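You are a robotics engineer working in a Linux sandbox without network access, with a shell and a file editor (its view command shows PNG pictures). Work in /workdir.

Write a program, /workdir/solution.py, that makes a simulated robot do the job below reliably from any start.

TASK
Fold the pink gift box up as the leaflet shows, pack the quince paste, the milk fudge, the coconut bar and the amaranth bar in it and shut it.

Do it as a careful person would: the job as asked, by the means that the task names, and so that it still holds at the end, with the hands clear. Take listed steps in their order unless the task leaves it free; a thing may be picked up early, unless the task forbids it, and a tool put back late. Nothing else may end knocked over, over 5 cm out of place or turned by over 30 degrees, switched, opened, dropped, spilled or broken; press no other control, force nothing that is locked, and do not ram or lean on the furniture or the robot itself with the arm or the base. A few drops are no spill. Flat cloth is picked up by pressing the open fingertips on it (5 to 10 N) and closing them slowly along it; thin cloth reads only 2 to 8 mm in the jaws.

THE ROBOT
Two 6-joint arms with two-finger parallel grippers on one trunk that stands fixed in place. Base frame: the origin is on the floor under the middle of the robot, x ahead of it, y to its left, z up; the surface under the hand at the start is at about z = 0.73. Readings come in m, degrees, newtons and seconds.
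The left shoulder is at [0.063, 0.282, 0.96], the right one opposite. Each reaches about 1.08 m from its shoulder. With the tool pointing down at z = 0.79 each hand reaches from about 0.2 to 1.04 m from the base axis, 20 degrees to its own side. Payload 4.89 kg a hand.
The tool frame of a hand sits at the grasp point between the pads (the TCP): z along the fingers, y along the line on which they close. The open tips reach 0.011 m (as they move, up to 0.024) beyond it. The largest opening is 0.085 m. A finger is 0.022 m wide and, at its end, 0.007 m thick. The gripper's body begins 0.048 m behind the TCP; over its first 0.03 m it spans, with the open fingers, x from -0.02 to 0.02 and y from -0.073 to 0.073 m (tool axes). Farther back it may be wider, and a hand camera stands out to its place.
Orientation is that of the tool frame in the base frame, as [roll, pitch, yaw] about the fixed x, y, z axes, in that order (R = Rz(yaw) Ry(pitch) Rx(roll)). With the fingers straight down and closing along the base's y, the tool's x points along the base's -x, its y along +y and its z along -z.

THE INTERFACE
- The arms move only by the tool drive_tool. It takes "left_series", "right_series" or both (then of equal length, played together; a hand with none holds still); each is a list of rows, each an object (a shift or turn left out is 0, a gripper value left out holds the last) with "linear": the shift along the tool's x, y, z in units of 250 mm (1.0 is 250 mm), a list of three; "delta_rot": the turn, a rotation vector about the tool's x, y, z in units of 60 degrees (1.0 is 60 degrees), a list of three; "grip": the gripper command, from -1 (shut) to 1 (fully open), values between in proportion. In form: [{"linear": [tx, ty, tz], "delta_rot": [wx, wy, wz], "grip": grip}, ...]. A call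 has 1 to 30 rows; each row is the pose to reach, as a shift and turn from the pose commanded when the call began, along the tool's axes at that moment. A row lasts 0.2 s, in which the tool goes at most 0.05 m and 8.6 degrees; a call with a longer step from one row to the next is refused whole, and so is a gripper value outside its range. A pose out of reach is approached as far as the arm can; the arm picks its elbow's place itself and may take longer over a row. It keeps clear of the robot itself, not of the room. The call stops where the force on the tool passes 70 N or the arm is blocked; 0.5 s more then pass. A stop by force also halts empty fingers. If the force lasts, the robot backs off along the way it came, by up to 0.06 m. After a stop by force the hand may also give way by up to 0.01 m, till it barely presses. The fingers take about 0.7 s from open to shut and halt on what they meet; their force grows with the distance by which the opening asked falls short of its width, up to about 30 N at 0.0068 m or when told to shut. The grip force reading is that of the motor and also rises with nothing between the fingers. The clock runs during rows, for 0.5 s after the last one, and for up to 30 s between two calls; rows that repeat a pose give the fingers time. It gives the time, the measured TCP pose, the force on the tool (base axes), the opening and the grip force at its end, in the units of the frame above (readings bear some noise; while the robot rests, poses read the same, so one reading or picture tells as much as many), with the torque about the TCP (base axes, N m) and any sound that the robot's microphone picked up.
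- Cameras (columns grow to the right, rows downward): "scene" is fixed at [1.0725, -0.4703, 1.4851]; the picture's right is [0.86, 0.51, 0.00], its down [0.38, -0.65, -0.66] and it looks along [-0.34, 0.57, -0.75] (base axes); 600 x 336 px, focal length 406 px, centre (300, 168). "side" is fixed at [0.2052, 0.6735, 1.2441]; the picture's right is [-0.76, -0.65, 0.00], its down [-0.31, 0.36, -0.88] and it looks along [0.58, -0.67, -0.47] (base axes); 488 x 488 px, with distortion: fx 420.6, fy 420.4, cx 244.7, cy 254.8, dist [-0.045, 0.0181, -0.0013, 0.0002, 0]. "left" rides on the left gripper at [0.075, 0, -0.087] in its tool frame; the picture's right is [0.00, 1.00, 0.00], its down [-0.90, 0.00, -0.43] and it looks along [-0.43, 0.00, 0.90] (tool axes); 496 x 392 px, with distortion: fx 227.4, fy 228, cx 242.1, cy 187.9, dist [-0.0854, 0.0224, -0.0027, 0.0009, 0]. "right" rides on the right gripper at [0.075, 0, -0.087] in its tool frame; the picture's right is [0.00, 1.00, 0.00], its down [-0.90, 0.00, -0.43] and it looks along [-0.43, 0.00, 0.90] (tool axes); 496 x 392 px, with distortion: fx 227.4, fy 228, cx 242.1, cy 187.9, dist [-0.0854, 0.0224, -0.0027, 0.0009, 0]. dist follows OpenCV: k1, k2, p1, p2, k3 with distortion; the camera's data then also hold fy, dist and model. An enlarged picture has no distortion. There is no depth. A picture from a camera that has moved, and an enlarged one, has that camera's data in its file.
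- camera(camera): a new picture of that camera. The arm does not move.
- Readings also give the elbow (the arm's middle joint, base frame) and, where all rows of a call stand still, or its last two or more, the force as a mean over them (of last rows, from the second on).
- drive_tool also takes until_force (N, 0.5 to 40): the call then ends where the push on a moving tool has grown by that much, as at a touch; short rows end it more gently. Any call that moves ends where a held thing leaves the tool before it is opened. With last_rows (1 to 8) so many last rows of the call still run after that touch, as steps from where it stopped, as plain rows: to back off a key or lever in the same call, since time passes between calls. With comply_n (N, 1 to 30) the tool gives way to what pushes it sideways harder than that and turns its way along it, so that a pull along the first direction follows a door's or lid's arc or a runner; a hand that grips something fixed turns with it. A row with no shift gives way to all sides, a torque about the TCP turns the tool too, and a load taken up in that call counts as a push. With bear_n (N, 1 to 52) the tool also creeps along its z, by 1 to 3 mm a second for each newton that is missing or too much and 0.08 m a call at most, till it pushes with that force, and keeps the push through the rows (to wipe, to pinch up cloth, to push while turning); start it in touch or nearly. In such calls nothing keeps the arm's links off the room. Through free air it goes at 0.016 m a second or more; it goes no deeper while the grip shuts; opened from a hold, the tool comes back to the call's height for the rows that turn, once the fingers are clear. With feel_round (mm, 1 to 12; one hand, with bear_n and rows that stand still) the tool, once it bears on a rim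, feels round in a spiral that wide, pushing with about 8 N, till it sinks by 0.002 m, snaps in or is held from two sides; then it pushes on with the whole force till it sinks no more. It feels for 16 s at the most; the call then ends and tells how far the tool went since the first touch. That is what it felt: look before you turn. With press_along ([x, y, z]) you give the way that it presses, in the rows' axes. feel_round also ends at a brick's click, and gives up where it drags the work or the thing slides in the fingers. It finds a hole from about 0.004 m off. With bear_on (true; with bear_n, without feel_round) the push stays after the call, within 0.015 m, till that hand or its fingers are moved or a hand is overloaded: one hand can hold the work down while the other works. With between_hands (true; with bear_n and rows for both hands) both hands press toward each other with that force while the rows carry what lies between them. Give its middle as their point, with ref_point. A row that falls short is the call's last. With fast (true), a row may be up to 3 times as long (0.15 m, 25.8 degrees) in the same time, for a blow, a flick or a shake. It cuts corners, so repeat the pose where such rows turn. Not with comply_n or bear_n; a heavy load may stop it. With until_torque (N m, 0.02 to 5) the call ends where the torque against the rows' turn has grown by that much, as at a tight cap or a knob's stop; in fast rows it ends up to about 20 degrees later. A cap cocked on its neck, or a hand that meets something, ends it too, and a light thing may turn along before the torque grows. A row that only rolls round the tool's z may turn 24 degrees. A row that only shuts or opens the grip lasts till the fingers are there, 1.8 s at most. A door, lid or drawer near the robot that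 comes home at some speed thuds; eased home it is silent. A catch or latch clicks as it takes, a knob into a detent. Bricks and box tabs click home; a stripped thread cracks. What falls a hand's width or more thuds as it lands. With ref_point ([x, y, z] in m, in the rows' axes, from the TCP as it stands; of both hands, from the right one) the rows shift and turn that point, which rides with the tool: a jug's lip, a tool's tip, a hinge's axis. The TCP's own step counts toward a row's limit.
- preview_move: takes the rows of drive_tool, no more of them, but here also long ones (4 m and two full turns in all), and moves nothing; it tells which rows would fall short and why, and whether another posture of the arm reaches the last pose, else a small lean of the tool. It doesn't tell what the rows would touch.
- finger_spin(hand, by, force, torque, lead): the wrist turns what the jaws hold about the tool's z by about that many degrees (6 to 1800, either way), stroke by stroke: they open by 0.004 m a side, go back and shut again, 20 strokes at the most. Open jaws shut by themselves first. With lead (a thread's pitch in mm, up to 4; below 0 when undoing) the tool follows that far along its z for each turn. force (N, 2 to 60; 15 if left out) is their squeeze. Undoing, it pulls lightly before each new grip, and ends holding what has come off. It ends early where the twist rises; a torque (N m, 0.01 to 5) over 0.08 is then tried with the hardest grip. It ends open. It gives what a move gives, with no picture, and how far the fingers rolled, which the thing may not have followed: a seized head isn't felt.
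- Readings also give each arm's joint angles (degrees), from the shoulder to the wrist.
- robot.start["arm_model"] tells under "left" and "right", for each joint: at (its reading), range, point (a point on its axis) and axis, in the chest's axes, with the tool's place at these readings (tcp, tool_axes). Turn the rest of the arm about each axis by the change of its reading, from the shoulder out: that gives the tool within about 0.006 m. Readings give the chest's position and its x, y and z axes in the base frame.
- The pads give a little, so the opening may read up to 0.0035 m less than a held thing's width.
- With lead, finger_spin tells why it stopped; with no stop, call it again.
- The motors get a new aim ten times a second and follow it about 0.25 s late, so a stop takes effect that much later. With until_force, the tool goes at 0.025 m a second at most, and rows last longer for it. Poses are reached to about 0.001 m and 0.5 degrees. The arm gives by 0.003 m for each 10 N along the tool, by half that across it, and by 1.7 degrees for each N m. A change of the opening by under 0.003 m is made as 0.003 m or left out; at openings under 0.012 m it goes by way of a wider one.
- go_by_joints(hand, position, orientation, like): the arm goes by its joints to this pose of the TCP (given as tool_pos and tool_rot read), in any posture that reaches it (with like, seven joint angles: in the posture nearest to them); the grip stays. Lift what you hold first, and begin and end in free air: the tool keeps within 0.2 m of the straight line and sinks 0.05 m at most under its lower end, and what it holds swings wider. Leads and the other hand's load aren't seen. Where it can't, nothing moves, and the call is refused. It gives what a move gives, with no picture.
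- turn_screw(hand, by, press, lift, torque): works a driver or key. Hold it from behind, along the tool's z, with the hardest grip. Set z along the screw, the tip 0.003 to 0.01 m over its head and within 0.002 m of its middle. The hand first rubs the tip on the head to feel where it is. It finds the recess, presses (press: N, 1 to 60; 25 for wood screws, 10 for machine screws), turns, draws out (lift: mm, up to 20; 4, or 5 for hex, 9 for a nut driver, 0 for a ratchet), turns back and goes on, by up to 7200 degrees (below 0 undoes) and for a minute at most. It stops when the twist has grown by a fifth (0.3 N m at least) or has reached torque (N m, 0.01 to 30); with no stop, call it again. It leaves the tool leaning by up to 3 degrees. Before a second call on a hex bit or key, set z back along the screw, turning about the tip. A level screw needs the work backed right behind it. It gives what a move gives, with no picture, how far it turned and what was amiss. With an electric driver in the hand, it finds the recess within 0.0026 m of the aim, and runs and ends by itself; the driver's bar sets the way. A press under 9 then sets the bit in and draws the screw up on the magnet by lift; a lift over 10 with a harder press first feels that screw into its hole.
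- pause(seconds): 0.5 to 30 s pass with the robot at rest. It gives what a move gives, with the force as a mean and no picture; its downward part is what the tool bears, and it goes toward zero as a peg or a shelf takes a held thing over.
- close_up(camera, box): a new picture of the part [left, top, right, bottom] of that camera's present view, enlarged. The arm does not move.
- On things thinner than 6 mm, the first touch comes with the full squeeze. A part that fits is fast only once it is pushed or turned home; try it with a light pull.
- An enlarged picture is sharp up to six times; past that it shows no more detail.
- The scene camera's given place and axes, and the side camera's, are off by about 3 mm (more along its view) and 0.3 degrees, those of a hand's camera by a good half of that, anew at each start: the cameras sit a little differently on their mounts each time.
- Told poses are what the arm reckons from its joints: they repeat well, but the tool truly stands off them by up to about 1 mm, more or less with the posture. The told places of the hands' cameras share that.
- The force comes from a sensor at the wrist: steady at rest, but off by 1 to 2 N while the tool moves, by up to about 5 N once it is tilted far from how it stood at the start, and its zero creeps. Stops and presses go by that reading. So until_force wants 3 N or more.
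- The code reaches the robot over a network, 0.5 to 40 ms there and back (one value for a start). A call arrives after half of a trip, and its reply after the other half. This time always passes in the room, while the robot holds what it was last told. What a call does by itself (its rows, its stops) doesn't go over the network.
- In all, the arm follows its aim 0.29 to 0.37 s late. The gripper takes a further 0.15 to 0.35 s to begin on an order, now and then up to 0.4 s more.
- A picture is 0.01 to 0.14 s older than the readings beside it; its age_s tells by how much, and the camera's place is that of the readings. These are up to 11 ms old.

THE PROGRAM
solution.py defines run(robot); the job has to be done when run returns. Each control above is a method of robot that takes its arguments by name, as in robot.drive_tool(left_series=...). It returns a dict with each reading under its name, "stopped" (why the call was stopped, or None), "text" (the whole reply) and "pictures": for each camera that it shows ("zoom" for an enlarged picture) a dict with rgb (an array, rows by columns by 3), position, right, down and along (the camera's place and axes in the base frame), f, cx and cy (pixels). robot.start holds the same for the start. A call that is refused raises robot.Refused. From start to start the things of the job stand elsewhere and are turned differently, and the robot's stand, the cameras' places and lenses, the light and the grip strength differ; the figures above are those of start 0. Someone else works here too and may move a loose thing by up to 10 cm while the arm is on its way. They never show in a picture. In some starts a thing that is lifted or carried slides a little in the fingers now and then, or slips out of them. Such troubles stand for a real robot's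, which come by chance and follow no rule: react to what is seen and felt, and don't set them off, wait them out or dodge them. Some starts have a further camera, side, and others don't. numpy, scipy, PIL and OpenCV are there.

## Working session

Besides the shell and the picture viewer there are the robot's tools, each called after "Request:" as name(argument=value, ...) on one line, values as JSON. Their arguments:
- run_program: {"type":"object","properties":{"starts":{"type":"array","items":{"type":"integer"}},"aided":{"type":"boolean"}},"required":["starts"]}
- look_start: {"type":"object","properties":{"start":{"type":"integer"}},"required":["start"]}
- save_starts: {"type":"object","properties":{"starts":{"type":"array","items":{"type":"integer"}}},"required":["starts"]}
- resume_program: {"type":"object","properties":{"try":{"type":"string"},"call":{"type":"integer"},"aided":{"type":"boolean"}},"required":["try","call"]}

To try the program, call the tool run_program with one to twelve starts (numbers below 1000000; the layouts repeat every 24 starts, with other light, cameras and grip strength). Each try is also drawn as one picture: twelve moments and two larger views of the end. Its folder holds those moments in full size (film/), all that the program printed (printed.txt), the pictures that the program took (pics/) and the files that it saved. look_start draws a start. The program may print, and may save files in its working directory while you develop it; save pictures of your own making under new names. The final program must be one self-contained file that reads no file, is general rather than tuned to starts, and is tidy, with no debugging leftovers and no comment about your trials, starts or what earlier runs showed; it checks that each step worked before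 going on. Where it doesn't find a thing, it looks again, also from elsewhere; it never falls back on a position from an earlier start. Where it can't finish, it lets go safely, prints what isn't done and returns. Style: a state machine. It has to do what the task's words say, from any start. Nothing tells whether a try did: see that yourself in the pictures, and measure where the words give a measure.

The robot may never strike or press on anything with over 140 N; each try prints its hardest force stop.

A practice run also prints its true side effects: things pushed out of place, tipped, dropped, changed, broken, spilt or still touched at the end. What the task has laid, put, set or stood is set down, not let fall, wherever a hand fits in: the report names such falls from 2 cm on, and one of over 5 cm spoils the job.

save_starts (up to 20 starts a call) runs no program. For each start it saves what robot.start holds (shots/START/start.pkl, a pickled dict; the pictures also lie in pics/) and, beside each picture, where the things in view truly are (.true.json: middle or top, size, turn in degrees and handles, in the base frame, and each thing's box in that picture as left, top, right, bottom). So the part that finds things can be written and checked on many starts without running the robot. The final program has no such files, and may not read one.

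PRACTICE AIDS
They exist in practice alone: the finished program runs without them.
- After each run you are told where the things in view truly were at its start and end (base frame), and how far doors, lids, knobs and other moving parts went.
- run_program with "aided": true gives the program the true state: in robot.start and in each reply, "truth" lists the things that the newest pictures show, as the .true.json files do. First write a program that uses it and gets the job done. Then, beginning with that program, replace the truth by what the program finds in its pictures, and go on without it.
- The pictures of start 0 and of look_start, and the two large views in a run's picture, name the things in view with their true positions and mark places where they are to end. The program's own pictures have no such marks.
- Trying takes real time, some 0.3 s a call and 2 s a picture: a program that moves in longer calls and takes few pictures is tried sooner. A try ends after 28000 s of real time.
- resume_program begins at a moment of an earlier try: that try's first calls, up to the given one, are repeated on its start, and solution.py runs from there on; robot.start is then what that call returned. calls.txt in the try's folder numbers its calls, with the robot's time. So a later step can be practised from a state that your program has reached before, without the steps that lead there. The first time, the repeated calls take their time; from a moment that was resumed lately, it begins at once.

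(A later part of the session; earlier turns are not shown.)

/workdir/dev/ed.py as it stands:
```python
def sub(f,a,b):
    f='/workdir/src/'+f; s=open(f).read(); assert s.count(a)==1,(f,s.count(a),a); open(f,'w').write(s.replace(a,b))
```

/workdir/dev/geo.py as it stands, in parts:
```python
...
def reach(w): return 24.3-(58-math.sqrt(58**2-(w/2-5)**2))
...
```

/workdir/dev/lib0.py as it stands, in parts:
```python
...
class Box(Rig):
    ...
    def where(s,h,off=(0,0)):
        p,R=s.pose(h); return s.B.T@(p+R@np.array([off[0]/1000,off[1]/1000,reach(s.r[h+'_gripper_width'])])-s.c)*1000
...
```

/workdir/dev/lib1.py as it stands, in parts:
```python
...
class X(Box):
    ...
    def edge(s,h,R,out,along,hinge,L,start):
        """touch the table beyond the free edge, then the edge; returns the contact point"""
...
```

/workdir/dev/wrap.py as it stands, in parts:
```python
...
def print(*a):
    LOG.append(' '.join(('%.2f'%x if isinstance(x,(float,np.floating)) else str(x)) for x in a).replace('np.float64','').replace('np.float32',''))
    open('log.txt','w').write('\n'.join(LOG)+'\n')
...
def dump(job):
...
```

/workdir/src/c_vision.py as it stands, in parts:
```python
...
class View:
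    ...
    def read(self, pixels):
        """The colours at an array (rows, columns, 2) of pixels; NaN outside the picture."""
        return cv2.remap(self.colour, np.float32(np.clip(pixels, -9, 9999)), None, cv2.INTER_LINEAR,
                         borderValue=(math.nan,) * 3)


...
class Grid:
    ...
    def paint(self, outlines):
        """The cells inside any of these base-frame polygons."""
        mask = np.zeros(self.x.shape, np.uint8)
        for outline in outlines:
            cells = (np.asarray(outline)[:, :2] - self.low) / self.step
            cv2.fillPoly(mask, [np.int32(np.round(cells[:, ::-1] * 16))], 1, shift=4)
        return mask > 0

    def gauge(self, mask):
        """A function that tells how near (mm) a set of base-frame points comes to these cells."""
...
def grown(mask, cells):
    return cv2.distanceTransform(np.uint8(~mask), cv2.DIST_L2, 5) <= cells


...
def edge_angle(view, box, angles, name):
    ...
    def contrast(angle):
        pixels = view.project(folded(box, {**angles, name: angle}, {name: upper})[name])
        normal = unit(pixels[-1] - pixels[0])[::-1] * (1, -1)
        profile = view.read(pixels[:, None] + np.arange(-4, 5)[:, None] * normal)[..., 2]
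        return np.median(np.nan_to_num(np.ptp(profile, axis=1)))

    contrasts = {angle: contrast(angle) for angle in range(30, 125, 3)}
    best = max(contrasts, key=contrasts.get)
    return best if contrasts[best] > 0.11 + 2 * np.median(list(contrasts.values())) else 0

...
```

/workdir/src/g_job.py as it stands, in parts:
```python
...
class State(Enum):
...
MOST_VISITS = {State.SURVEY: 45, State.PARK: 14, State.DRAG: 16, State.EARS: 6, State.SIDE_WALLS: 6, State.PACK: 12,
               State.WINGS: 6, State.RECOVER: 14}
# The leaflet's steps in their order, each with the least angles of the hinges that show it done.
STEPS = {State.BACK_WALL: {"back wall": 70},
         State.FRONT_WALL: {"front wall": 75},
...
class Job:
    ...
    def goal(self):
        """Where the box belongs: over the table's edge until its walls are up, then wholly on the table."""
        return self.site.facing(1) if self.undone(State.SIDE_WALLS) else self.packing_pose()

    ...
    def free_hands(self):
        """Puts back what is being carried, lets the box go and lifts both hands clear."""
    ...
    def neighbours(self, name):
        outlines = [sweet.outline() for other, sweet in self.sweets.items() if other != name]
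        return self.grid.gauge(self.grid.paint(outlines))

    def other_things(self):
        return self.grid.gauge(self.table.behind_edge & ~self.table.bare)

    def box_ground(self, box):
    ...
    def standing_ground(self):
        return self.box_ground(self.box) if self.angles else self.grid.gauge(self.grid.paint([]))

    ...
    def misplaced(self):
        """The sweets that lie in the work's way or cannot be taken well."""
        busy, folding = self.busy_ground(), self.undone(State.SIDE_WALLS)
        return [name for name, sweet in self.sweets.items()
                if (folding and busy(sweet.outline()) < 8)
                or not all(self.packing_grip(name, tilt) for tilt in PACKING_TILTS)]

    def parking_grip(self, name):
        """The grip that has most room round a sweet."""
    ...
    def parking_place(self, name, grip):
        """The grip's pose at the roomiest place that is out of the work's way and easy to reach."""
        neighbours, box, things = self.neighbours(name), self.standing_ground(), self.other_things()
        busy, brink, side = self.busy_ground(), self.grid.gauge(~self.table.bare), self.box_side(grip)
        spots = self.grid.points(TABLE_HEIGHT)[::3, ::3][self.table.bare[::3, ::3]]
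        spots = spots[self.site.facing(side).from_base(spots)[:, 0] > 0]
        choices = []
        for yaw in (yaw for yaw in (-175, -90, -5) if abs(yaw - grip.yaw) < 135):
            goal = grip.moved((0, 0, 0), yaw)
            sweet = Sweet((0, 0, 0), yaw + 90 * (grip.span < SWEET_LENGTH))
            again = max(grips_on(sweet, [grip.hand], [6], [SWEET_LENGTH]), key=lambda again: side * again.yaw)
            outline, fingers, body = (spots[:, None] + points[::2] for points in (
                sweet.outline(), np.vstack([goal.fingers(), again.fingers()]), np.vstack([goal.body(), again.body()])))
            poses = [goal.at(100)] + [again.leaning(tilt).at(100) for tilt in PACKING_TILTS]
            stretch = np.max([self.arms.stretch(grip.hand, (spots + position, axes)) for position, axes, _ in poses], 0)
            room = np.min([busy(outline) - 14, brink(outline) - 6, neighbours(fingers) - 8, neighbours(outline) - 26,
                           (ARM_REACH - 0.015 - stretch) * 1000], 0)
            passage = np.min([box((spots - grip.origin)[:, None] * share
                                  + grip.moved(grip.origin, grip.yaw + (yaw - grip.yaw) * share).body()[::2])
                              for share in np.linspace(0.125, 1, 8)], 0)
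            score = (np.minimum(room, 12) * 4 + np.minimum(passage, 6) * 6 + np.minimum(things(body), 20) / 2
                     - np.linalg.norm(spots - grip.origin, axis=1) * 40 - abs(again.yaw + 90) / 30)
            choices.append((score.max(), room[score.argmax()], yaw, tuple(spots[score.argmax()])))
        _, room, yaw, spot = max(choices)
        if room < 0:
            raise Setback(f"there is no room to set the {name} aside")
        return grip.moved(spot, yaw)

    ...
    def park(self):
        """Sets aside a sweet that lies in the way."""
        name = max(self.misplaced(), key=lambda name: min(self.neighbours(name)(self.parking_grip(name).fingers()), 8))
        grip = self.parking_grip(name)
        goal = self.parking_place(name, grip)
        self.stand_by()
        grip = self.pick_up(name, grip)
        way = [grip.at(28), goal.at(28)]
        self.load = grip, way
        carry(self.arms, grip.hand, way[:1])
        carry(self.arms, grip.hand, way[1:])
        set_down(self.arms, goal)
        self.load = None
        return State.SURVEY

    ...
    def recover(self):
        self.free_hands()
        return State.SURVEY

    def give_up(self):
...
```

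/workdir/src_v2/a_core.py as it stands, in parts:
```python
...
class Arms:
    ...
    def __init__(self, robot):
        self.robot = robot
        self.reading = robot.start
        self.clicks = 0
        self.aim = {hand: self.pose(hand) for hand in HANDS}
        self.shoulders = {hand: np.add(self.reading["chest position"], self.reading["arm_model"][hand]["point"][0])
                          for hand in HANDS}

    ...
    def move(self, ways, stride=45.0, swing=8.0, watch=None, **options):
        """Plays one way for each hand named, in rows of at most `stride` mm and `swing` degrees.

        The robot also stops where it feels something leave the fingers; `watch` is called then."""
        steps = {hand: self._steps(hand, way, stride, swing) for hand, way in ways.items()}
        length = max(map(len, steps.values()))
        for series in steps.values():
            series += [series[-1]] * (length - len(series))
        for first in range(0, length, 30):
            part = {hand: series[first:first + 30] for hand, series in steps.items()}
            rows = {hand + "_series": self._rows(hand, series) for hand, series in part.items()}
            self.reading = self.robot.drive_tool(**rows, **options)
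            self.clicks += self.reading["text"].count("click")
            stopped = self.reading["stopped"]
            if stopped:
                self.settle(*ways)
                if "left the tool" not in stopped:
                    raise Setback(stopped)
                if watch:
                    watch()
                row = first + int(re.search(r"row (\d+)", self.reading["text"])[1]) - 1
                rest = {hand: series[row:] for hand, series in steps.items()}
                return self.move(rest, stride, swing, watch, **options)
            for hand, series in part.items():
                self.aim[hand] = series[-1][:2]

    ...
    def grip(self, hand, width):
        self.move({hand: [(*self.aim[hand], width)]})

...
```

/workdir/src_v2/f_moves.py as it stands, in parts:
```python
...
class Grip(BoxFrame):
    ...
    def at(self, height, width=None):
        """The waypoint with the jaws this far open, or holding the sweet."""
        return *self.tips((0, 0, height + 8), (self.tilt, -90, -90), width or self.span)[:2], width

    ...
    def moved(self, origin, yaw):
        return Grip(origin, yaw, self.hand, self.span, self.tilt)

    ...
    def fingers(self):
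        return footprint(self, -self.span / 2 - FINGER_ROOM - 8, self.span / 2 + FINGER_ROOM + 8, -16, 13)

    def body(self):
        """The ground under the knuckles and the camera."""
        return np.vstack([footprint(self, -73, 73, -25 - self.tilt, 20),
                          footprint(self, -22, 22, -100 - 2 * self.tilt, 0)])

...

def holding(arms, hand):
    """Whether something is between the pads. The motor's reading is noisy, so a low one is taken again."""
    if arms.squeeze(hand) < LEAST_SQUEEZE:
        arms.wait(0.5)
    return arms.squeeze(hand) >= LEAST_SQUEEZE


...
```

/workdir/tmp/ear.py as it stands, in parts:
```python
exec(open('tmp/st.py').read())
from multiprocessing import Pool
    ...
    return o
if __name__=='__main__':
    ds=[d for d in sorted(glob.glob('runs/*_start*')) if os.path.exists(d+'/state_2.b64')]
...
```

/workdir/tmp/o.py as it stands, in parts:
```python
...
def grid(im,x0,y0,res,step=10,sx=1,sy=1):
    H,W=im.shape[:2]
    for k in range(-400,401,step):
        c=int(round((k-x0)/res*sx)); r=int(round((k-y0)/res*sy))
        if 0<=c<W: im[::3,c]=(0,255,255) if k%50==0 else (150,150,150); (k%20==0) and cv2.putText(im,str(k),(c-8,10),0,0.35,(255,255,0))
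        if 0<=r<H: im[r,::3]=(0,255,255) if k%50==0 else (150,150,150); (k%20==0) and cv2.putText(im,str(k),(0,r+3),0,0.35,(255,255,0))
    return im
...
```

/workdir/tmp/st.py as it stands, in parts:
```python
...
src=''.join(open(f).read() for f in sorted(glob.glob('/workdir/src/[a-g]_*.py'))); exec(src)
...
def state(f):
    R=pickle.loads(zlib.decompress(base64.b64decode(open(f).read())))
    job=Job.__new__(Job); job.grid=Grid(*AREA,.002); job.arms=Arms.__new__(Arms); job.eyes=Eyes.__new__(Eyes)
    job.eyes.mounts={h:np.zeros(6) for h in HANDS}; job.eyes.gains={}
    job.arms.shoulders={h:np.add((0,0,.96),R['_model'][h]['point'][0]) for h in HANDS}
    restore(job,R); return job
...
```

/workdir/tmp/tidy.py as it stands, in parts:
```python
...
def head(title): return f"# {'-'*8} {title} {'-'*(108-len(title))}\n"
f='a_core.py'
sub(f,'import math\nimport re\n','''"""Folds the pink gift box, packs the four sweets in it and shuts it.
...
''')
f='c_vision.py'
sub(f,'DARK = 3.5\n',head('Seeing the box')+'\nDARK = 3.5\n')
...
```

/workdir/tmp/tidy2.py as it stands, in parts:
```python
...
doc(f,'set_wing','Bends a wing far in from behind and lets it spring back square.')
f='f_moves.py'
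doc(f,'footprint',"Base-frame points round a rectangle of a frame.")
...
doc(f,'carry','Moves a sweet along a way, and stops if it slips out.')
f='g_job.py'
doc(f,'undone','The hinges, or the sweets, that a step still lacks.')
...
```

```bash
cd /workdir; python3 - <<'E'
import sys; sys.path.insert(0,'dev')
from ed import sub
sub('c_vision.py','''        profile = view.read(pixels[:, None] + np.arange(-4, 5)[:, None] * normal)[..., 2]
        return np.median(np.nan_to_num(np.ptp(profile, axis=1)))

    contrasts = {angle: contrast(angle) for angle in range(30, 125, 3)}
    best = max(contrasts, key=contrasts.get)
    return best if contrasts[best] > 0.11 + 2''','''        profile = view.read(pixels[:, None] + np.arange(-4, 5)[:, None] * normal) * (2, 2, 1)
        return np.median(np.nan_to_num(np.linalg.norm(np.ptp(profile, axis=1), axis=1)))

    contrasts = {angle: contrast(angle) for angle in range(60, 125, 3)}
    best = max(contrasts, key=contrasts.get)
    return best if contrasts[best] > 0.15 + 2''')
E
cat > tmp/pk.py <<'E'
exec(open('tmp/st.py').read())
from multiprocessing import Pool
def one(f):
    cv2.setNumThreads(1)
    R=pickle.loads(zlib.decompress(base64.b64decode(open(f).read())))
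    if R['_state']!='PARK': return None
    try:
        job=state(f); m=job.misplaced()
        if not m: return None
        name=max(m,key=lambda name: min(job.neighbours(name)(job.parking_grip(name).fingers()),8))
        g=job.parking_grip(name); goal=job.parking_place(name,g)
    except Exception as e: return (f,repr(e))
    th=job.other_things()
    c=[float(th(g.moved(g.origin+(goal.origin-g.origin)*s,g.yaw+(goal.yaw-g.yaw)*s).body())) for s in np.linspace(0,1,17)]
    return f,name[:3],g.origin[:2],round(g.yaw),goal.origin[:2],goal.yaw,c[0],min(c),c[-1],job.site.origin[:2]
if __name__=='__main__':
    fs=[f for r in sys.argv[2:] for f in sorted(glob.glob(f'runs/{r}_start*/state_*.b64'))]
    with Pool(2) as p: R=[r for r in p.map(one,fs) if r]
    pickle.dump(R,open(sys.argv[1],'wb')); print(len(R))
    for r in R:
        if len(r)==2: print(r)
        elif r[7]<12: print(r[0][5:],*r[1:6],'start %.0f min %.0f end %.0f'%r[6:9])
E
for d in runs/*_start*; do [ -e $d/state_2.b64 ] && echo ${d:5:3}; done | uniq -c | tr '\n' ' '; time python3 tmp/pk.py tmp/pk0.pkl 081 090
```

```text
      2 040       1 041       6 045       8 048       8 049       8 052       3 053       6 054       4 058       3 059       5 060       5 061       2 062       4 063       6 064       6 065       6 066       8 067       6 068       8 069      10 070      12 072      12 081      12 090 55
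081_start48/state_15.b64 coc [ 0.774 -0.17 ] -120 [ 0.806 -0.156] -90 start 8 min 8 end 20
081_start48/state_38.b64 mil [ 0.698 -0.152] -120 [ 0.878 -0.192] -90 start 16 min 0 end 0
081_start50/state_61.b64 ama [0.826 0.292] -120 [0.782 0.354] -90 start 16 min 2 end 24
081_start52/state_38.b64 ama [0.956 0.31 ] -90 [0.788 0.396] -5 start 0 min 0 end 18
081_start53/state_38.b64 ama [0.666 0.176] -60 [0.674 0.528] -90 start 0 min 0 end 24
081_start55/state_61.b64 mil [ 0.852 -0.248] -135 [ 0.854 -0.3  ] -90 start 36 min 0 end 0
081_start56/state_61.b64 ama [1.006 0.172] -105 [0.836 0.216] -90 start 8 min 0 end 20
090_start1011/state_15.b64 qui [0.632 0.256] -30 [0.572 0.288] -5 start 39 min 2 end 20
090_start58/state_38.b64 qui [0.922 0.088] -60 [0.674 0.204] -5 start 15 min 8 end 59
090_start59/state_15.b64 coc [ 0.67 -0.19] -30 [ 0.758 -0.156] -90 start 0 min 0 end 20
090_start60/state_15.b64 coc [ 0.64  -0.236] -165 [ 0.608 -0.27 ] -90 start 0 min 0 end 0
090_start60/state_38.b64 qui [0.824 0.202] -15 [0.746 0.3  ] -5 start 62 min 2 end 7
090_start62/state_15.b64 mil [ 0.938 -0.086] -90 [ 0.92  -0.192] -90 start 78 min 0 end 0
090_start63/state_15.b64 coc [ 0.964 -0.308] -45 [ 0.95  -0.342] -90 start 15 min 3 end 3
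090_start64/state_116.b64 ama [0.954 0.274] -105 [0.74 0.54] -90 start 28 min 0 end 22
090_start64/state_142.b64 ama [0.956 0.274] -105 [0.74 0.54] -90 start 28 min 0 end 22
090_start64/state_38.b64 ama [0.954 0.276] -90 [0.74 0.54] -90 start 28 min 0 end 22
090_start64/state_64.b64 ama [0.954 0.276] -105 [0.74 0.54] -90 start 26 min 0 end 22
090_start64/state_90.b64 ama [0.954 0.276] -90 [0.74 0.54] -90 start 28 min 0 end 22
090_start66/state_38.b64 ama [0.95  0.144] -150 [0.818 0.198] -90 start 13 min 6 end 14
090_start67/state_15.b64 coc [ 0.822 -0.286] -165 [ 0.758 -0.318] -90 start 74 min 6 end 6
real	0m32.471s
user	0m53.778s
sys	0m1.422s
```

```bash
cd /workdir; python3 - <<'E'
import sys; sys.path.insert(0,'dev')
from ed import sub
sub('g_job.py','''    def other_things(self):
        return self.grid.gauge(self.table.behind_edge & ~self.table.bare)
''','''    def other_things(self, besides=False):
        return self.grid.gauge(self.table.behind_edge & ~(self.table.bare | besides))
''')
sub('g_job.py','''        """The grip's pose at the roomiest place that is out of the work's way and easy to reach."""
        neighbours, box, things = self.neighbours(name), self.standing_ground(), self.other_things()
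''','''        """The grip's pose at the roomiest place that is out of the work's way and has a clear way to it."""
        neighbours, box, things = self.neighbours(name), self.standing_ground(), self.other_things()
        ahead = self.other_things(besides=grown(self.grid.paint([grip.body()]), 8))
''')
sub('g_job.py','''            passage = np.min([box((spots - grip.origin)[:, None] * share
                                  + grip.moved(grip.origin, grip.yaw + (yaw - grip.yaw) * share).body()[::2])
                              for share in np.linspace(0.125, 1, 8)], 0)
            score = (np.minimum(room, 12) * 4 + np.minimum(passage, 6) * 6 + np.minimum(things(body), 20) / 2
                     - np.linalg.norm(spots - grip.origin, axis=1) * 40 - abs(again.yaw + 90) / 30)
''','''            way = np.hstack([(spots - grip.origin)[:, None] * share
                             + grip.moved(grip.origin, grip.yaw + (yaw - grip.yaw) * share).body()[::3]
                             for share in np.linspace(0.125, 1, 8)])
            score = (np.minimum(room, 12) * 4 + np.minimum(box(way), 6) * 6 + np.minimum(ahead(way), 12) * 2.5
                     + np.minimum(things(body), 20) / 2 - np.linalg.norm(spots - grip.origin, axis=1) * 40
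                     - abs(again.yaw + 90) / 30)
''')
E
sed -i 's/        _, room, yaw, spot = max(choices)/&/' src/g_job.py
python3 - <<'E'
s=open('/workdir/tmp/pk.py').read()
s=s.replace("exec(open('tmp/st.py').read())","exec(open('tmp/st.py').read().replace('exec(src)','exec(src.replace(\"        if room < 0:\",\"        self.room=room\\\\n        if room < 0:\"))'))")
s=s.replace("job.site.origin[:2]\n","job.site.origin[:2],job.room\n").replace("'start %.0f min %.0f end %.0f'%r[6:9])","'start %.0f min %.0f end %.0f'%r[6:9],'room %.0f'%r[10])").replace("elif r[7]<12","elif r[7]<8 or r[10]<8")
open('/workdir/tmp/pk.py','w').write(s)
E
time python3 tmp/pk.py tmp/pk1.pkl 081 090 072
```

```text
83
081_start52/state_38.b64 ama [0.956 0.31 ] -90 [0.788 0.396] -5 start 0 min 0 end 18 room 16
081_start53/state_38.b64 ama [0.666 0.176] -60 [0.686 0.39 ] -90 start 0 min 0 end 2 room 18
081_start56/state_61.b64 ama [1.006 0.172] -105 [0.836 0.216] -90 start 8 min 0 end 20 room 14
090_start59/state_15.b64 coc [ 0.67 -0.19] -30 [ 0.758 -0.156] -90 start 0 min 0 end 20 room 12
090_start60/state_15.b64 coc [ 0.64  -0.236] -165 [ 0.896 -0.246] -90 start 0 min 0 end 28 room 16
090_start62/state_15.b64 mil [ 0.938 -0.086] -90 [ 0.92  -0.162] -90 start 78 min 16 end 16 room 8
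090_start64/state_116.b64 ama [0.954 0.274] -105 [0.74 0.54] -90 start 28 min 0 end 22 room 18
090_start64/state_142.b64 ama [0.956 0.274] -105 [0.74 0.54] -90 start 28 min 0 end 22 room 18
090_start64/state_38.b64 ama [0.954 0.276] -90 [0.776 0.396] -5 start 28 min 2 end 30 room 14
090_start64/state_64.b64 ama [0.954 0.276] -105 [0.74 0.54] -90 start 26 min 0 end 22 room 18
090_start64/state_90.b64 ama [0.954 0.276] -90 [0.776 0.396] -5 start 28 min 2 end 30 room 14
090_start66/state_38.b64 ama [0.95  0.144] -150 [0.926 0.198] -90 start 13 min 7 end 7 room 12
072_start39/state_15.b64 coc [ 0.966 -0.308] -45 [ 0.92  -0.348] -175 start 13 min 6 end 40 room 11
072_start42/state_38.b64 ama [0.95  0.146] -150 [0.92  0.198] -90 start 12 min 7 end 8 room 16
072_start47/state_38.b64 ama [0.914 0.104] -90 [0.608 0.246] -5 start 4 min 0 end 56 room 12
real	1m0.630s
user	1m43.239s
sys	0m10.917s
```

```bash
cd /workdir; python3 - <<'E'
import sys; sys.path.insert(0,'dev')
from ed import sub
sub('f_moves.py','''def holding(arms, hand):''','''def way_round(grip, spots, yaw):
    """Places and yaws from a grip to other spots, in two legs that keep to the robot's side, where the table is free."""
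    further = np.where(spots[..., :1] > grip.origin[0], spots, grip.origin)
    corner = np.minimum(further, np.minimum(spots, grip.origin) + (0, math.inf, 0))
    places = [*np.linspace(grip.origin + 0 * spots, corner, 6)[1:], *np.linspace(corner, spots, 6)[1:]]
    return list(zip(places, np.linspace(grip.yaw, yaw, 11)[1:]))


def holding(arms, hand):''')
sub('g_job.py','''            way = np.hstack([(spots - grip.origin)[:, None] * share
                             + grip.moved(grip.origin, grip.yaw + (yaw - grip.yaw) * share).body()[::3]
                             for share in np.linspace(0.125, 1, 8)])
''','''            way = np.hstack([places[:, None] + grip.moved((0, 0, 0), turned).body()[::3]
                             for places, turned in way_round(grip, spots, yaw)])
''')
sub('g_job.py','''        way = [grip.at(28), goal.at(28)]
''','''        way = [grip.at(28)] + [grip.moved(*pose).at(28) for pose in way_round(grip, goal.origin, goal.yaw)]
''')
s=open('/workdir/tmp/pk.py').read()
s=s.replace("c=[float(th(g.moved(g.origin+(goal.origin-g.origin)*s,g.yaw+(goal.yaw-g.yaw)*s).body())) for s in np.linspace(0,1,17)]","c=[float(th(x.body())) for x in [g]+[g.moved(*p) for p in way_round(g,goal.origin,goal.yaw)]]")
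open('/workdir/tmp/pk.py','w').write(s)
E
time python3 tmp/pk.py tmp/pk1.pkl 081 090 072 070
```

```text
109
081_start48/state_38.b64 mil [ 0.698 -0.152] -120 [ 0.89  -0.174] -175 start 16 min 7 end 48 room 8
081_start52/state_38.b64 ama [0.956 0.31 ] -90 [0.782 0.396] -5 start 0 min 0 end 24 room 16
081_start53/state_38.b64 ama [0.666 0.176] -60 [0.65  0.288] -90 start 0 min 0 end 8 room 6
081_start56/state_61.b64 ama [1.006 0.172] -105 [0.86  0.204] -5 start 8 min 0 end 8 room 12
090_start59/state_15.b64 coc [ 0.67 -0.19] -30 [ 0.758 -0.156] -90 start 0 min 0 end 20 room 12
090_start60/state_15.b64 coc [ 0.64  -0.236] -165 [ 0.62  -0.258] -175 start 0 min 0 end 2 room 12
090_start62/state_15.b64 mil [ 0.938 -0.086] -90 [ 0.92  -0.162] -90 start 78 min 16 end 16 room 8
090_start65/state_61.b64 mil [ 0.68  -0.212] -135 [ 0.758 -0.21 ] -90 start 24 min 2 end 18 room 12
072_start41/state_15.b64 coc [ 0.884 -0.168] -60 [ 0.914 -0.204] -90 start 48 min 7 end 20 room 10
072_start41/state_62.b64 mil [ 0.682 -0.212] -135 [ 0.758 -0.21 ] -90 start 23 min 0 end 16 room 14
072_start47/state_38.b64 ama [0.914 0.104] -90 [0.608 0.246] -175 start 4 min 2 end 54 room 12
070_start20/state_15.b64 coc [ 0.806 -0.254] -105 [ 0.908 -0.276] -175 start 6 min 0 end 20 room 10
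070_start23/state_84.b64 ama [0.916 0.104] -90 [0.626 0.174] -175 start 4 min 2 end 83 room 13
070_start32/state_15.b64 coc [ 0.752 -0.302] -180 [ 0.806 -0.3  ] -90 start 16 min 3 end 16 room 12
070_start32/state_61.b64 ama [1.008 0.172] -105 [0.866 0.198] -5 start 7 min 0 end 14 room 15
real	1m23.799s
user	2m13.616s
sys	0m18.189s
```

```bash
cd /workdir; python3 - <<'E'
import sys; sys.path.insert(0,'dev')
from ed import sub
sub('a_core.py','''        self.clicks = 0
''','''        self.clicks = self.knocks = 0
''')
sub('a_core.py','''                if "left the tool" not in stopped:
''','''                if "left the tool" not in stopped:
                    self.knocks += 1
''')
sub('g_job.py','''        self.free_hands()
        return State.SURVEY
''','''        self.free_hands()
        return State.SURVEY if self.arms.knocks < MOST_KNOCKS else State.GIVE_UP
''')
sub('g_job.py','''               State.WINGS: 6, State.RECOVER: 14}
''','''               State.WINGS: 6, State.RECOVER: 14}
MOST_KNOCKS = 4
''')
sub('f_moves.py','''    """Places and yaws from a grip to other spots, in two legs that keep to the robot's side, where the table is free."""
    further = np.where(spots[..., :1] > grip.origin[0], spots, grip.origin)
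    corner = np.minimum(further, np.minimum(spots, grip.origin) + (0, math.inf, 0))
    places = [*np.linspace(grip.origin + 0 * spots, corner, 6)[1:], *np.linspace(corner, spots, 6)[1:]]
''','''    """Places and yaws from a grip to other spots, in two legs that keep toward the table's free near edge."""
    corners = np.where(spots[..., :1] > grip.origin[0], spots, grip.origin)
    corners[..., 0] = np.minimum(spots[..., 0], grip.origin[0])
    places = [*np.linspace(grip.origin, corners, 6)[1:], *np.linspace(corners, spots, 6)[1:]]
''')
E
python3 tmp/pk.py tmp/pk1.pkl 090; awk 'length>120' src/*.py; dev/b.sh
```

```text
31
090_start59/state_15.b64 coc [ 0.67 -0.19] -30 [ 0.758 -0.156] -90 start 0 min 0 end 20 room 12
090_start60/state_15.b64 coc [ 0.64  -0.236] -165 [ 0.62  -0.258] -175 start 0 min 0 end 2 room 12
090_start62/state_15.b64 mil [ 0.938 -0.086] -90 [ 0.92  -0.162] -90 start 78 min 16 end 16 room 8
090_start65/state_61.b64 mil [ 0.68  -0.212] -135 [ 0.758 -0.21 ] -90 start 24 min 2 end 18 room 12
built
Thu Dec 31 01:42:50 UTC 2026
```

Request:
run_program(starts=[64,71,72,76,77,80,84,86,89,92,69,70], aided=true)

```text
start 64: the program ran to its end; ended at 584 s after 345 calls; force stops 0; side effects: none; picture: runs/091_start64/film.png
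truly, at the start (base frame, m): pink gift box middle [0.741, 0.153, 0.731], turned -109.0 degrees; quince paste middle [0.693, 0.345, 0.739], turned -51.0 degrees; pink gift box inside top [0.745, 0.152, 0.732], turned -109.0 degrees; milk fudge middle [0.895, -0.101, 0.739], turned -19.0 degrees; coconut bar middle [0.794, -0.161, 0.739], turned -106.0 degrees; amaranth bar middle [0.949, 0.277, 0.739], turned 85.0 degrees; pink gift box left front ear middle [0.702, 0.28, 0.731], turned to -0.0 degrees (shut 90.0, open 0.0); brass wing nut middle [0.84, 0.497, 0.83], turned -90.0 degrees; pink gift box left inner wall middle [0.796, 0.313, 0.731], turned to 0.0 degrees (shut 90.0, open 0.0); pink gift box left wall top middle [0.787, 0.286, 0.731], turned to 0.0 degrees (shut 90.0, open 0.0); mill bridge middle [0.84, 0.561, 0.819], turned -90.0 degrees; pink gift box right inner wall middle [0.687, -0.006, 0.731], turned to 0.0 degrees (shut 90.0, open 0.0); pink gift box left outer wall middle [0.778, 0.259, 0.731], turned to -0.0 degrees (shut 90.0, open 0.0); pink gift box front wall middle [0.667, 0.179, 0.731], turned to 0.0 degrees (shut 90.0, open 0.0); pink gift box right wall top middle [0.696, 0.021, 0.731], turned to 0.0 degrees (shut 90.0, open 0.0); brass wing nut middle [0.84, 0.625, 0.83], turned -90.0 degrees
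truly, at the end (base frame, m): pink gift box middle [0.684, 0.062, 0.731], turned -90.0 degrees; quince paste middle [0.704, 0.104, 0.741], turned -90.0 degrees; pink gift box inside top [0.688, 0.062, 0.732], turned -90.0 degrees; milk fudge middle [0.705, 0.027, 0.741], turned -89.0 degrees; coconut bar middle [0.664, 0.022, 0.741], turned -91.0 degrees; amaranth bar middle [0.665, 0.099, 0.741], turned 90.0 degrees; pink gift box left wall top middle [0.684, 0.146, 0.783], turned to 90.7 degrees (shut 90.0, open 0.0); pink gift box right wall top middle [0.684, -0.022, 0.783], turned to 89.7 degrees (shut 90.0, open 0.0); pink gift box left back ear middle [0.714, 0.146, 0.755], turned to 89.5 degrees (shut 90.0, open 0.0); pink gift box left outer wall middle [0.684, 0.148, 0.757], turned to 89.5 degrees (shut 90.0, open 0.0); pink gift box left lid wing middle [0.682, 0.14, 0.763], turned to 87.8 degrees (shut 90.0, open 0.0); pink gift box left inner wall middle [0.684, 0.143, 0.757], turned to 89.4 degrees (shut 90.0, open 0.0); pink gift box right lid wing middle [0.682, -0.016, 0.763], turned to 88.8 degrees (shut 90.0, open 0.0); pink gift box right outer wall middle [0.684, -0.024, 0.757], turned to 89.5 degrees (shut 90.0, open 0.0); pink gift box left front ear middle [0.653, 0.146, 0.756], turned to 89.5 degrees (shut 90.0, open 0.0); pink gift box right inner wall middle [0.684, -0.019, 0.758], turned to 89.5 degrees (shut 90.0, open 0.0)
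truly, parts that move: pink gift box left front ear turns from 90 (shut) to 0 (open) degrees: -0 at the start, -27.7 to 160.6 on the way, 89.5 at the end; pink gift box left inner wall turns from 90 (shut) to 0 (open) degrees: 0 at the start, 0 to 105.7 on the way, 89.4 at the end; pink gift box left wall top turns from 90 (shut) to 0 (open) degrees: 0 at the start, 0 to 102.3 on the way, 90.7 at the end; pink gift box right inner wall turns from 90 (shut) to 0 (open) degrees: 0 at the start, 0 to 104.3 on the way, 89.5 at the end; pink gift box left outer wall turns from 90 (shut) to 0 (open) degrees: -0 at the start, -0 to 90.5 on the way, 89.5 at the end; pink gift box front wall turns from 90 (shut) to 0 (open) degrees: 0 at the start, 0 to 150.1 on the way, 89.1 at the end; pink gift box right wall top turns from 90 (shut) to 0 (open) degrees: 0 at the start, -0.1 to 103 on the way, 89.7 at the end; pink gift box right back ear turns from 90 (shut) to 0 (open) degrees: 0 at the start, -27.7 to 150.7 on the way, 89.5 at the end

start 71: the program ran to its end; ended at 626 s after 370 calls; force stops 0; side effects: none; picture: runs/091_start71/film.png
truly, at the start (base frame, m): pink gift box middle [0.79, -0.079, 0.731], turned -50.0 degrees; quince paste middle [0.711, 0.154, 0.739], turned 104.0 degrees; pink gift box inside top [0.793, -0.076, 0.732], turned -50.0 degrees; milk fudge middle [0.933, -0.307, 0.739], turned 137.0 degrees; coconut bar middle [0.852, -0.345, 0.739], turned -117.0 degrees; amaranth bar middle [0.91, 0.106, 0.741], turned 7.0 degrees; pink gift box left inner wall middle [0.683, 0.051, 0.731], turned to 0.0 degrees (shut 90.0, open 0.0); pink gift box left wall top middle [0.7, 0.029, 0.731], turned to 0.0 degrees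 (shut 90.0, open 0.0); brass wing nut middle [0.79, 0.297, 0.83], turned -90.0 degrees; pink gift box left outer wall middle [0.718, 0.008, 0.731], turned to 0.0 degrees (shut 90.0, open 0.0); pink gift box left front ear middle [0.662, -0.046, 0.731], turned to -0.0 degrees (shut 90.0, open 0.0); pink gift box left back ear middle [0.782, 0.053, 0.731], turned to 0.0 degrees (shut 90.0, open 0.0); mill bridge middle [0.79, 0.361, 0.819], turned -90.0 degrees; pink gift box right front ear middle [0.797, -0.211, 0.731], turned to -0.0 degrees (shut 90.0, open 0.0); pink gift box front wall middle [0.729, -0.129, 0.731], turned to -0.0 degrees (shut 90.0, open 0.0); brass wing nut middle [0.79, 0.425, 0.83], turned -90.0 degrees
truly, at the end (base frame, m): pink gift box middle [0.635, -0.048, 0.731], turned -89.0 degrees; quince paste middle [0.658, -0.007, 0.741], turned 89.0 degrees; pink gift box inside top [0.639, -0.048, 0.732], turned -89.0 degrees; milk fudge middle [0.657, -0.084, 0.741], turned 90.0 degrees; coconut bar middle [0.616, -0.088, 0.741], turned -92.0 degrees; amaranth bar middle [0.619, -0.011, 0.741], turned 89.0 degrees; pink gift box right wall top middle [0.636, -0.132, 0.783], turned to 91.3 degrees (shut 90.0, open 0.0); pink gift box left wall top middle [0.634, 0.035, 0.783], turned to 89.6 degrees (shut 90.0, open 0.0); pink gift box right back ear middle [0.666, -0.132, 0.755], turned to 89.5 degrees (shut 90.0, open 0.0); pink gift box right outer wall middle [0.636, -0.134, 0.757], turned to 89.5 degrees (shut 90.0, open 0.0); pink gift box right lid wing middle [0.635, -0.126, 0.762], turned to 87.9 degrees (shut 90.0, open 0.0); pink gift box right inner wall middle [0.636, -0.13, 0.757], turned to 88.7 degrees (shut 90.0, open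 0.0); pink gift box right front ear middle [0.606, -0.132, 0.756], turned to 89.5 degrees (shut 90.0, open 0.0); pink gift box left outer wall middle [0.634, 0.038, 0.757], turned to 89.5 degrees (shut 90.0, open 0.0); pink gift box left lid wing middle [0.633, 0.03, 0.762], turned to 87.7 degrees (shut 90.0, open 0.0); pink gift box left inner wall middle [0.634, 0.033, 0.758], turned to 90.6 degrees (shut 90.0, open 0.0)
truly, parts that move: pink gift box left inner wall turns from 90 (shut) to 0 (open) degrees: 0 at the start, 0 to 107.9 on the way, 90.6 at the end; pink gift box left wall top turns from 90 (shut) to 0 (open) degrees: 0 at the start, -0.1 to 102.9 on the way, 89.6 at the end; pink gift box left outer wall turns from 90 (shut) to 0 (open) degrees: 0 at the start, 0 to 90.5 on the way, 89.5 at the end; pink gift box left front ear turns from 90 (shut) to 0 (open) degrees: -0 at the start, -27.7 to 158.8 on the way, 89.5 at the end; pink gift box left back ear turns from 90 (shut) to 0 (open) degrees: 0 at the start, -27.7 to 148.3 on the way, 89.5 at the end; pink gift box right front ear turns from 90 (shut) to 0 (open) degrees: -0 at the start, -27.7 to 160 on the way, 89.5 at the end; pink gift box front wall turns from 90 (shut) to 0 (open) degrees: -0 at the start, -0 to 150 on the way, 89.2 at the end; pink gift box left lid wing turns from 90 (shut) to 0 (open) degrees: 0 at the start, 0 to 143.3 on the way, 87.7 at the end

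start 72: the program ran to its end; ended at 663 s after 393 calls; force stops 0; side effects: none; picture: runs/091_start72/film.png
truly, at the start (base frame, m): pink gift box middle [0.776, 0.06, 0.731], turned -116.0 degrees; quince paste middle [0.706, 0.416, 0.739], turned 152.0 degrees; pink gift box inside top [0.78, 0.058, 0.732], turned -116.0 degrees; milk fudge middle [0.698, -0.152, 0.739], turned 58.0 degrees; coconut bar middle [0.772, -0.17, 0.739], turned -116.0 degrees; amaranth bar middle [0.952, 0.301, 0.739], turned -13.0 degrees; brass wing nut middle [0.84, 0.497, 0.83], turned -90.0 degrees; mill bridge middle [0.84, 0.561, 0.819], turned -90.0 degrees; brass wing nut middle [0.84, 0.625, 0.83], turned -90.0 degrees; new grinding disc middle [0.92, 0.421, 0.742], turned -90.0 degrees; pink gift box left front ear middle [0.752, 0.19, 0.731], turned to -0.0 degrees (shut 90.0, open 0.0); pink gift box right inner wall middle [0.703, -0.091, 0.731], turned to -0.0 degrees (shut 90.0, open 0.0); pink gift box right front ear middle [0.659, -0.002, 0.731], turned to -0.0 degrees (shut 90.0, open 0.0); pink gift box right wall top middle [0.715, -0.066, 0.731], turned to -0.0 degrees (shut 90.0, open 0.0); pink gift box left inner wall middle [0.849, 0.212, 0.731], turned to 0.0 degrees (shut 90.0, open 0.0); pink gift box right outer wall middle [0.727, -0.041, 0.731], turned to 0.0 degrees (shut 90.0, open 0.0)
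truly, at the end (base frame, m): pink gift box middle [0.68, 0.062, 0.731], turned -90.0 degrees; quince paste middle [0.699, 0.102, 0.741], turned 91.0 degrees; pink gift box inside top [0.684, 0.062, 0.732], turned -90.0 degrees; milk fudge middle [0.7, 0.026, 0.741], turned -89.0 degrees; coconut bar middle [0.658, 0.021, 0.741], turned -91.0 degrees; amaranth bar middle [0.66, 0.097, 0.741], turned 90.0 degrees; pink gift box left wall top middle [0.68, 0.146, 0.783], turned to 92.7 degrees (shut 90.0, open 0.0); pink gift box right wall top middle [0.681, -0.022, 0.783], turned to 90.5 degrees (shut 90.0, open 0.0); pink gift box left back ear middle [0.71, 0.146, 0.755], turned to 89.5 degrees (shut 90.0, open 0.0); pink gift box left outer wall middle [0.68, 0.148, 0.757], turned to 89.5 degrees (shut 90.0, open 0.0); pink gift box left lid wing middle [0.678, 0.14, 0.763], turned to 87.9 degrees (shut 90.0, open 0.0); pink gift box left inner wall middle [0.68, 0.143, 0.757], turned to 87.4 degrees (shut 90.0, open 0.0); pink gift box right outer wall middle [0.681, -0.024, 0.757], turned to 89.5 degrees (shut 90.0, open 0.0); pink gift box left front ear middle [0.649, 0.145, 0.756], turned to 89.5 degrees (shut 90.0, open 0.0); pink gift box right lid wing middle [0.679, -0.016, 0.763], turned to 88.8 degrees (shut 90.0, open 0.0); pink gift box right inner wall middle [0.681, -0.019, 0.757], turned to 88.7 degrees (shut 90.0, open 0.0)
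truly, parts that move: pink gift box left front ear turns from 90 (shut) to 0 (open) degrees: -0 at the start, -27.2 to 160.3 on the way, 89.5 at the end; pink gift box right inner wall turns from 90 (shut) to 0 (open) degrees: -0 at the start, -0 to 106.6 on the way, 88.7 at the end; pink gift box right front ear turns from 90 (shut) to 0 (open) degrees: -0 at the start, -27.2 to 157.3 on the way, 89.5 at the end; pink gift box right wall top turns from 90 (shut) to 0 (open) degrees: -0 at the start, -0.1 to 102.9 on the way, 90.5 at the end; pink gift box left inner wall turns from 90 (shut) to 0 (open) degrees: 0 at the start, 0 to 105.3 on the way, 87.4 at the end; pink gift box right outer wall turns from 90 (shut) to 0 (open) degrees: 0 at the start, 0 to 90.5 on the way, 89.5 at the end; pink gift box right back ear turns from 90 (shut) to 0 (open) degrees: 0 at the start, -27.7 to 150.1 on the way, 89.5 at the end; pink gift box left outer wall turns from 90 (shut) to 0 (open) degrees: 0 at the start, 0 to 90.4 on the way, 89.5 at the end

start 76: the program ran to its end; ended at 679 s after 417 calls; force stops 0; side effects: none; picture: runs/091_start76/film.png
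truly, at the start (base frame, m): pink gift box middle [0.788, 0.139, 0.731], turned -97.0 degrees; quince paste middle [0.665, 0.399, 0.739], turned -25.0 degrees; pink gift box inside top [0.792, 0.139, 0.732], turned -97.0 degrees; milk fudge middle [0.954, -0.118, 0.739], turned -83.0 degrees; coconut bar middle [0.779, -0.192, 0.739], turned 164.0 degrees; amaranth bar middle [0.951, 0.309, 0.739], turned 177.0 degrees; brass wing nut middle [0.84, 0.497, 0.83], turned -90.0 degrees; pink gift box left front ear middle [0.724, 0.255, 0.731], turned to -0.0 degrees (shut 90.0, open 0.0); pink gift box left inner wall middle [0.809, 0.306, 0.731], turned to 0.0 degrees (shut 90.0, open 0.0); pink gift box left wall top middle [0.805, 0.279, 0.731], turned to 0.0 degrees (shut 90.0, open 0.0); pink gift box left outer wall middle [0.802, 0.251, 0.731], turned to -0.0 degrees (shut 90.0, open 0.0); mill bridge middle [0.84, 0.561, 0.819], turned -90.0 degrees; pink gift box front wall middle [0.709, 0.149, 0.731], turned to 0.0 degrees (shut 90.0, open 0.0); pink gift box left back ear middle [0.878, 0.236, 0.731], turned to 0.0 degrees (shut 90.0, open 0.0); brass wing nut middle [0.84, 0.625, 0.83], turned -90.0 degrees; pink gift box right front ear middle [0.697, 0.043, 0.731], turned to -0.0 degrees (shut 90.0, open 0.0)
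truly, at the end (base frame, m): pink gift box middle [0.68, 0.06, 0.731], turned -90.0 degrees; quince paste middle [0.699, 0.101, 0.741], turned -90.0 degrees; pink gift box inside top [0.684, 0.06, 0.732], turned -90.0 degrees; milk fudge middle [0.701, 0.024, 0.741], turned -89.0 degrees; coconut bar middle [0.659, 0.018, 0.741], turned 89.0 degrees; amaranth bar middle [0.66, 0.095, 0.741], turned -90.0 degrees; pink gift box left wall top middle [0.68, 0.143, 0.783], turned to 91.6 degrees (shut 90.0, open 0.0); pink gift box right wall top middle [0.681, -0.024, 0.783], turned to 91.1 degrees (shut 90.0, open 0.0); pink gift box left back ear middle [0.709, 0.143, 0.755], turned to 89.5 degrees (shut 90.0, open 0.0); pink gift box left outer wall middle [0.68, 0.146, 0.757], turned to 89.5 degrees (shut 90.0, open 0.0); pink gift box left lid wing middle [0.678, 0.138, 0.762], turned to 87.8 degrees (shut 90.0, open 0.0); pink gift box left inner wall middle [0.68, 0.141, 0.757], turned to 88.5 degrees (shut 90.0, open 0.0); pink gift box right outer wall middle [0.681, -0.026, 0.757], turned to 89.5 degrees (shut 90.0, open 0.0); pink gift box right lid wing middle [0.679, -0.019, 0.762], turned to 87.8 degrees (shut 90.0, open 0.0); pink gift box right inner wall middle [0.681, -0.022, 0.757], turned to 89.0 degrees (shut 90.0, open 0.0); pink gift box right back ear middle [0.71, -0.024, 0.755], turned to 89.5 degrees (shut 90.0, open 0.0)
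truly, parts that move: pink gift box left front ear turns from 90 (shut) to 0 (open) degrees: -0 at the start, -27.7 to 160.1 on the way, 89.5 at the end; pink gift box left inner wall turns from 90 (shut) to 0 (open) degrees: 0 at the start, 0 to 104.5 on the way, 88.5 at the end; pink gift box left wall top turns from 90 (shut) to 0 (open) degrees: 0 at the start, -0.1 to 102 on the way, 91.6 at the end; pink gift box left outer wall turns from 90 (shut) to 0 (open) degrees: -0 at the start, -0 to 90.4 on the way, 89.5 at the end; pink gift box front wall turns from 90 (shut) to 0 (open) degrees: 0 at the start, 0 to 149.7 on the way, 89.1 at the end; pink gift box left back ear turns from 90 (shut) to 0 (open) degrees: 0 at the start, -30.3 to 149.7 on the way, 89.5 at the end; pink gift box right front ear turns from 90 (shut) to 0 (open) degrees: -0 at the start, -27.7 to 158.5 on the way, 89.5 at the end; pink gift box right wall top turns from 90 (shut) to 0 (open) degrees: 0 at the start, -0.1 to 102.9 on the way, 91.1 at the end

start 77: the program ran to its end; ended at 642 s after 383 calls; force stops 0; side effects: none; picture: runs/091_start77/film.png
truly, at the start (base frame, m): pink gift box middle [0.775, -0.019, 0.731], turned -19.0 degrees; quince paste middle [0.715, 0.254, 0.739], turned -161.0 degrees; pink gift box inside top [0.777, -0.015, 0.732], turned -19.0 degrees; milk fudge middle [0.873, -0.306, 0.739], turned -121.0 degrees; coconut bar middle [0.775, -0.295, 0.739], turned -9.0 degrees; amaranth bar middle [0.665, 0.177, 0.739], turned -53.0 degrees; brass wing nut middle [0.84, 0.347, 0.83], turned -90.0 degrees; mill bridge middle [0.84, 0.411, 0.819], turned -90.0 degrees; brass wing nut middle [0.84, 0.475, 0.83],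 turned -90.0 degrees; pink gift box left lid wing middle [0.736, 0.164, 0.731], turned to 0.0 degrees (shut 90.0, open 0.0); pink gift box tuck flap middle [0.852, 0.202, 0.731], turned to -0.0 degrees (shut 90.0, open 0.0); new grinding disc middle [0.92, 0.271, 0.742], turned -90.0 degrees; pink gift box left back ear middle [0.7, 0.09, 0.731], turned to 0.0 degrees (shut 90.0, open 0.0); pink gift box lid middle [0.827, 0.131, 0.731], turned to -0.0 degrees (shut 90.0, open 0.0); pink gift box left front ear middle [0.649, -0.057, 0.731], turned to -0.0 degrees (shut 90.0, open 0.0); pink gift box back wall middle [0.801, 0.057, 0.731], turned to -0.0 degrees (shut 90.0, open 0.0)
truly, at the end (base frame, m): pink gift box middle [0.682, -0.001, 0.731], turned -91.0 degrees; quince paste middle [0.703, 0.041, 0.741], turned -92.0 degrees; pink gift box inside top [0.686, -0.001, 0.732], turned -91.0 degrees; milk fudge middle [0.7, -0.036, 0.741], turned -90.0 degrees; coconut bar middle [0.661, -0.042, 0.741], turned -91.0 degrees; amaranth bar middle [0.663, 0.036, 0.741], turned -90.0 degrees; pink gift box right wall top middle [0.681, -0.085, 0.783], turned to 91.0 degrees (shut 90.0, open 0.0); pink gift box left wall top middle [0.683, 0.083, 0.783], turned to 90.9 degrees (shut 90.0, open 0.0); pink gift box right back ear middle [0.71, -0.085, 0.755], turned to 89.5 degrees (shut 90.0, open 0.0); pink gift box right outer wall middle [0.681, -0.087, 0.757], turned to 89.5 degrees (shut 90.0, open 0.0); pink gift box right lid wing middle [0.679, -0.079, 0.763], turned to 87.9 degrees (shut 90.0, open 0.0); pink gift box right inner wall middle [0.681, -0.082, 0.757], turned to 89.1 degrees (shut 90.0, open 0.0); pink gift box left outer wall middle [0.683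, 0.085, 0.757], turned to 89.5 degrees (shut 90.0, open 0.0); pink gift box left lid wing middle [0.681, 0.077, 0.763], turned to 87.7 degrees (shut 90.0, open 0.0); pink gift box right front ear middle [0.65, -0.084, 0.756], turned to 89.5 degrees (shut 90.0, open 0.0); pink gift box left inner wall middle [0.683, 0.08, 0.757], turned to 89.3 degrees (shut 90.0, open 0.0)
truly, parts that move: pink gift box left lid wing turns from 90 (shut) to 0 (open) degrees: 0 at the start, 0 to 141.4 on the way, 87.7 at the end; pink gift box tuck flap turns from 90 (shut) to 0 (open) degrees: -0 at the start, -0.3 to 110.3 on the way, 89.6 at the end; pink gift box left back ear turns from 90 (shut) to 0 (open) degrees: 0 at the start, -28.2 to 150.6 on the way, 89.5 at the end; pink gift box lid turns from 90 (shut) to 0 (open) degrees: -0 at the start, -36.4 to 89.9 on the way, 89.9 at the end; pink gift box left front ear turns from 90 (shut) to 0 (open) degrees: -0 at the start, -27.7 to 158.6 on the way, 89.5 at the end; pink gift box back wall turns from 90 (shut) to 0 (open) degrees: -0 at the start, -0.6 to 150.3 on the way, 91.2 at the end; pink gift box front wall turns from 90 (shut) to 0 (open) degrees: 0 at the start, 0 to 149.8 on the way, 89.2 at the end; pink gift box right front ear turns from 90 (shut) to 0 (open) degrees: -0 at the start, -27.7 to 161.4 on the way, 89.5 at the end

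start 80: the program ran to its end; ended at 706 s after 417 calls; force stops 0; side effects: none; picture: runs/091_start80/film.png
truly, at the start (base frame, m): pink gift box middle [0.771, -0.033, 0.731], turned -111.0 degrees; quince paste middle [0.697, 0.208, 0.739], turned 113.0 degrees; pink gift box inside top [0.775, -0.035, 0.732], turned -111.0 degrees; milk fudge middle [0.896, -0.246, 0.739], turned -10.0 degrees; coconut bar middle [0.75, -0.302, 0.739], turned 3.0 degrees; amaranth bar middle [1.004, 0.172, 0.739], turned 73.0 degrees; pink gift box right inner wall middle [0.71, -0.19, 0.731], turned to 0.0 degrees (shut 90.0, open 0.0); pink gift box right wall top middle [0.72, -0.164, 0.731], turned to 0.0 degrees (shut 90.0, open 0.0); pink gift box right outer wall middle [0.731, -0.138, 0.731], turned to -0.0 degrees (shut 90.0, open 0.0); pink gift box right front ear middle [0.66, -0.105, 0.731], turned to -0.0 degrees (shut 90.0, open 0.0); pink gift box left front ear middle [0.737, 0.094, 0.731], turned to -0.0 degrees (shut 90.0, open 0.0); pink gift box right back ear middle [0.805, -0.161, 0.731], turned to 0.0 degrees (shut 90.0, open 0.0); pink gift box front wall middle [0.697, -0.005, 0.731], turned to 0.0 degrees (shut 90.0, open 0.0); brass wing nut middle [0.84, 0.347, 0.83], turned -90.0 degrees; pink gift box right lid wing middle [0.885, -0.181, 0.731], turned to 0.0 degrees (shut 90.0, open 0.0); pink gift box left outer wall middle [0.811, 0.071, 0.731], turned to -0.0 degrees (shut 90.0, open 0.0)
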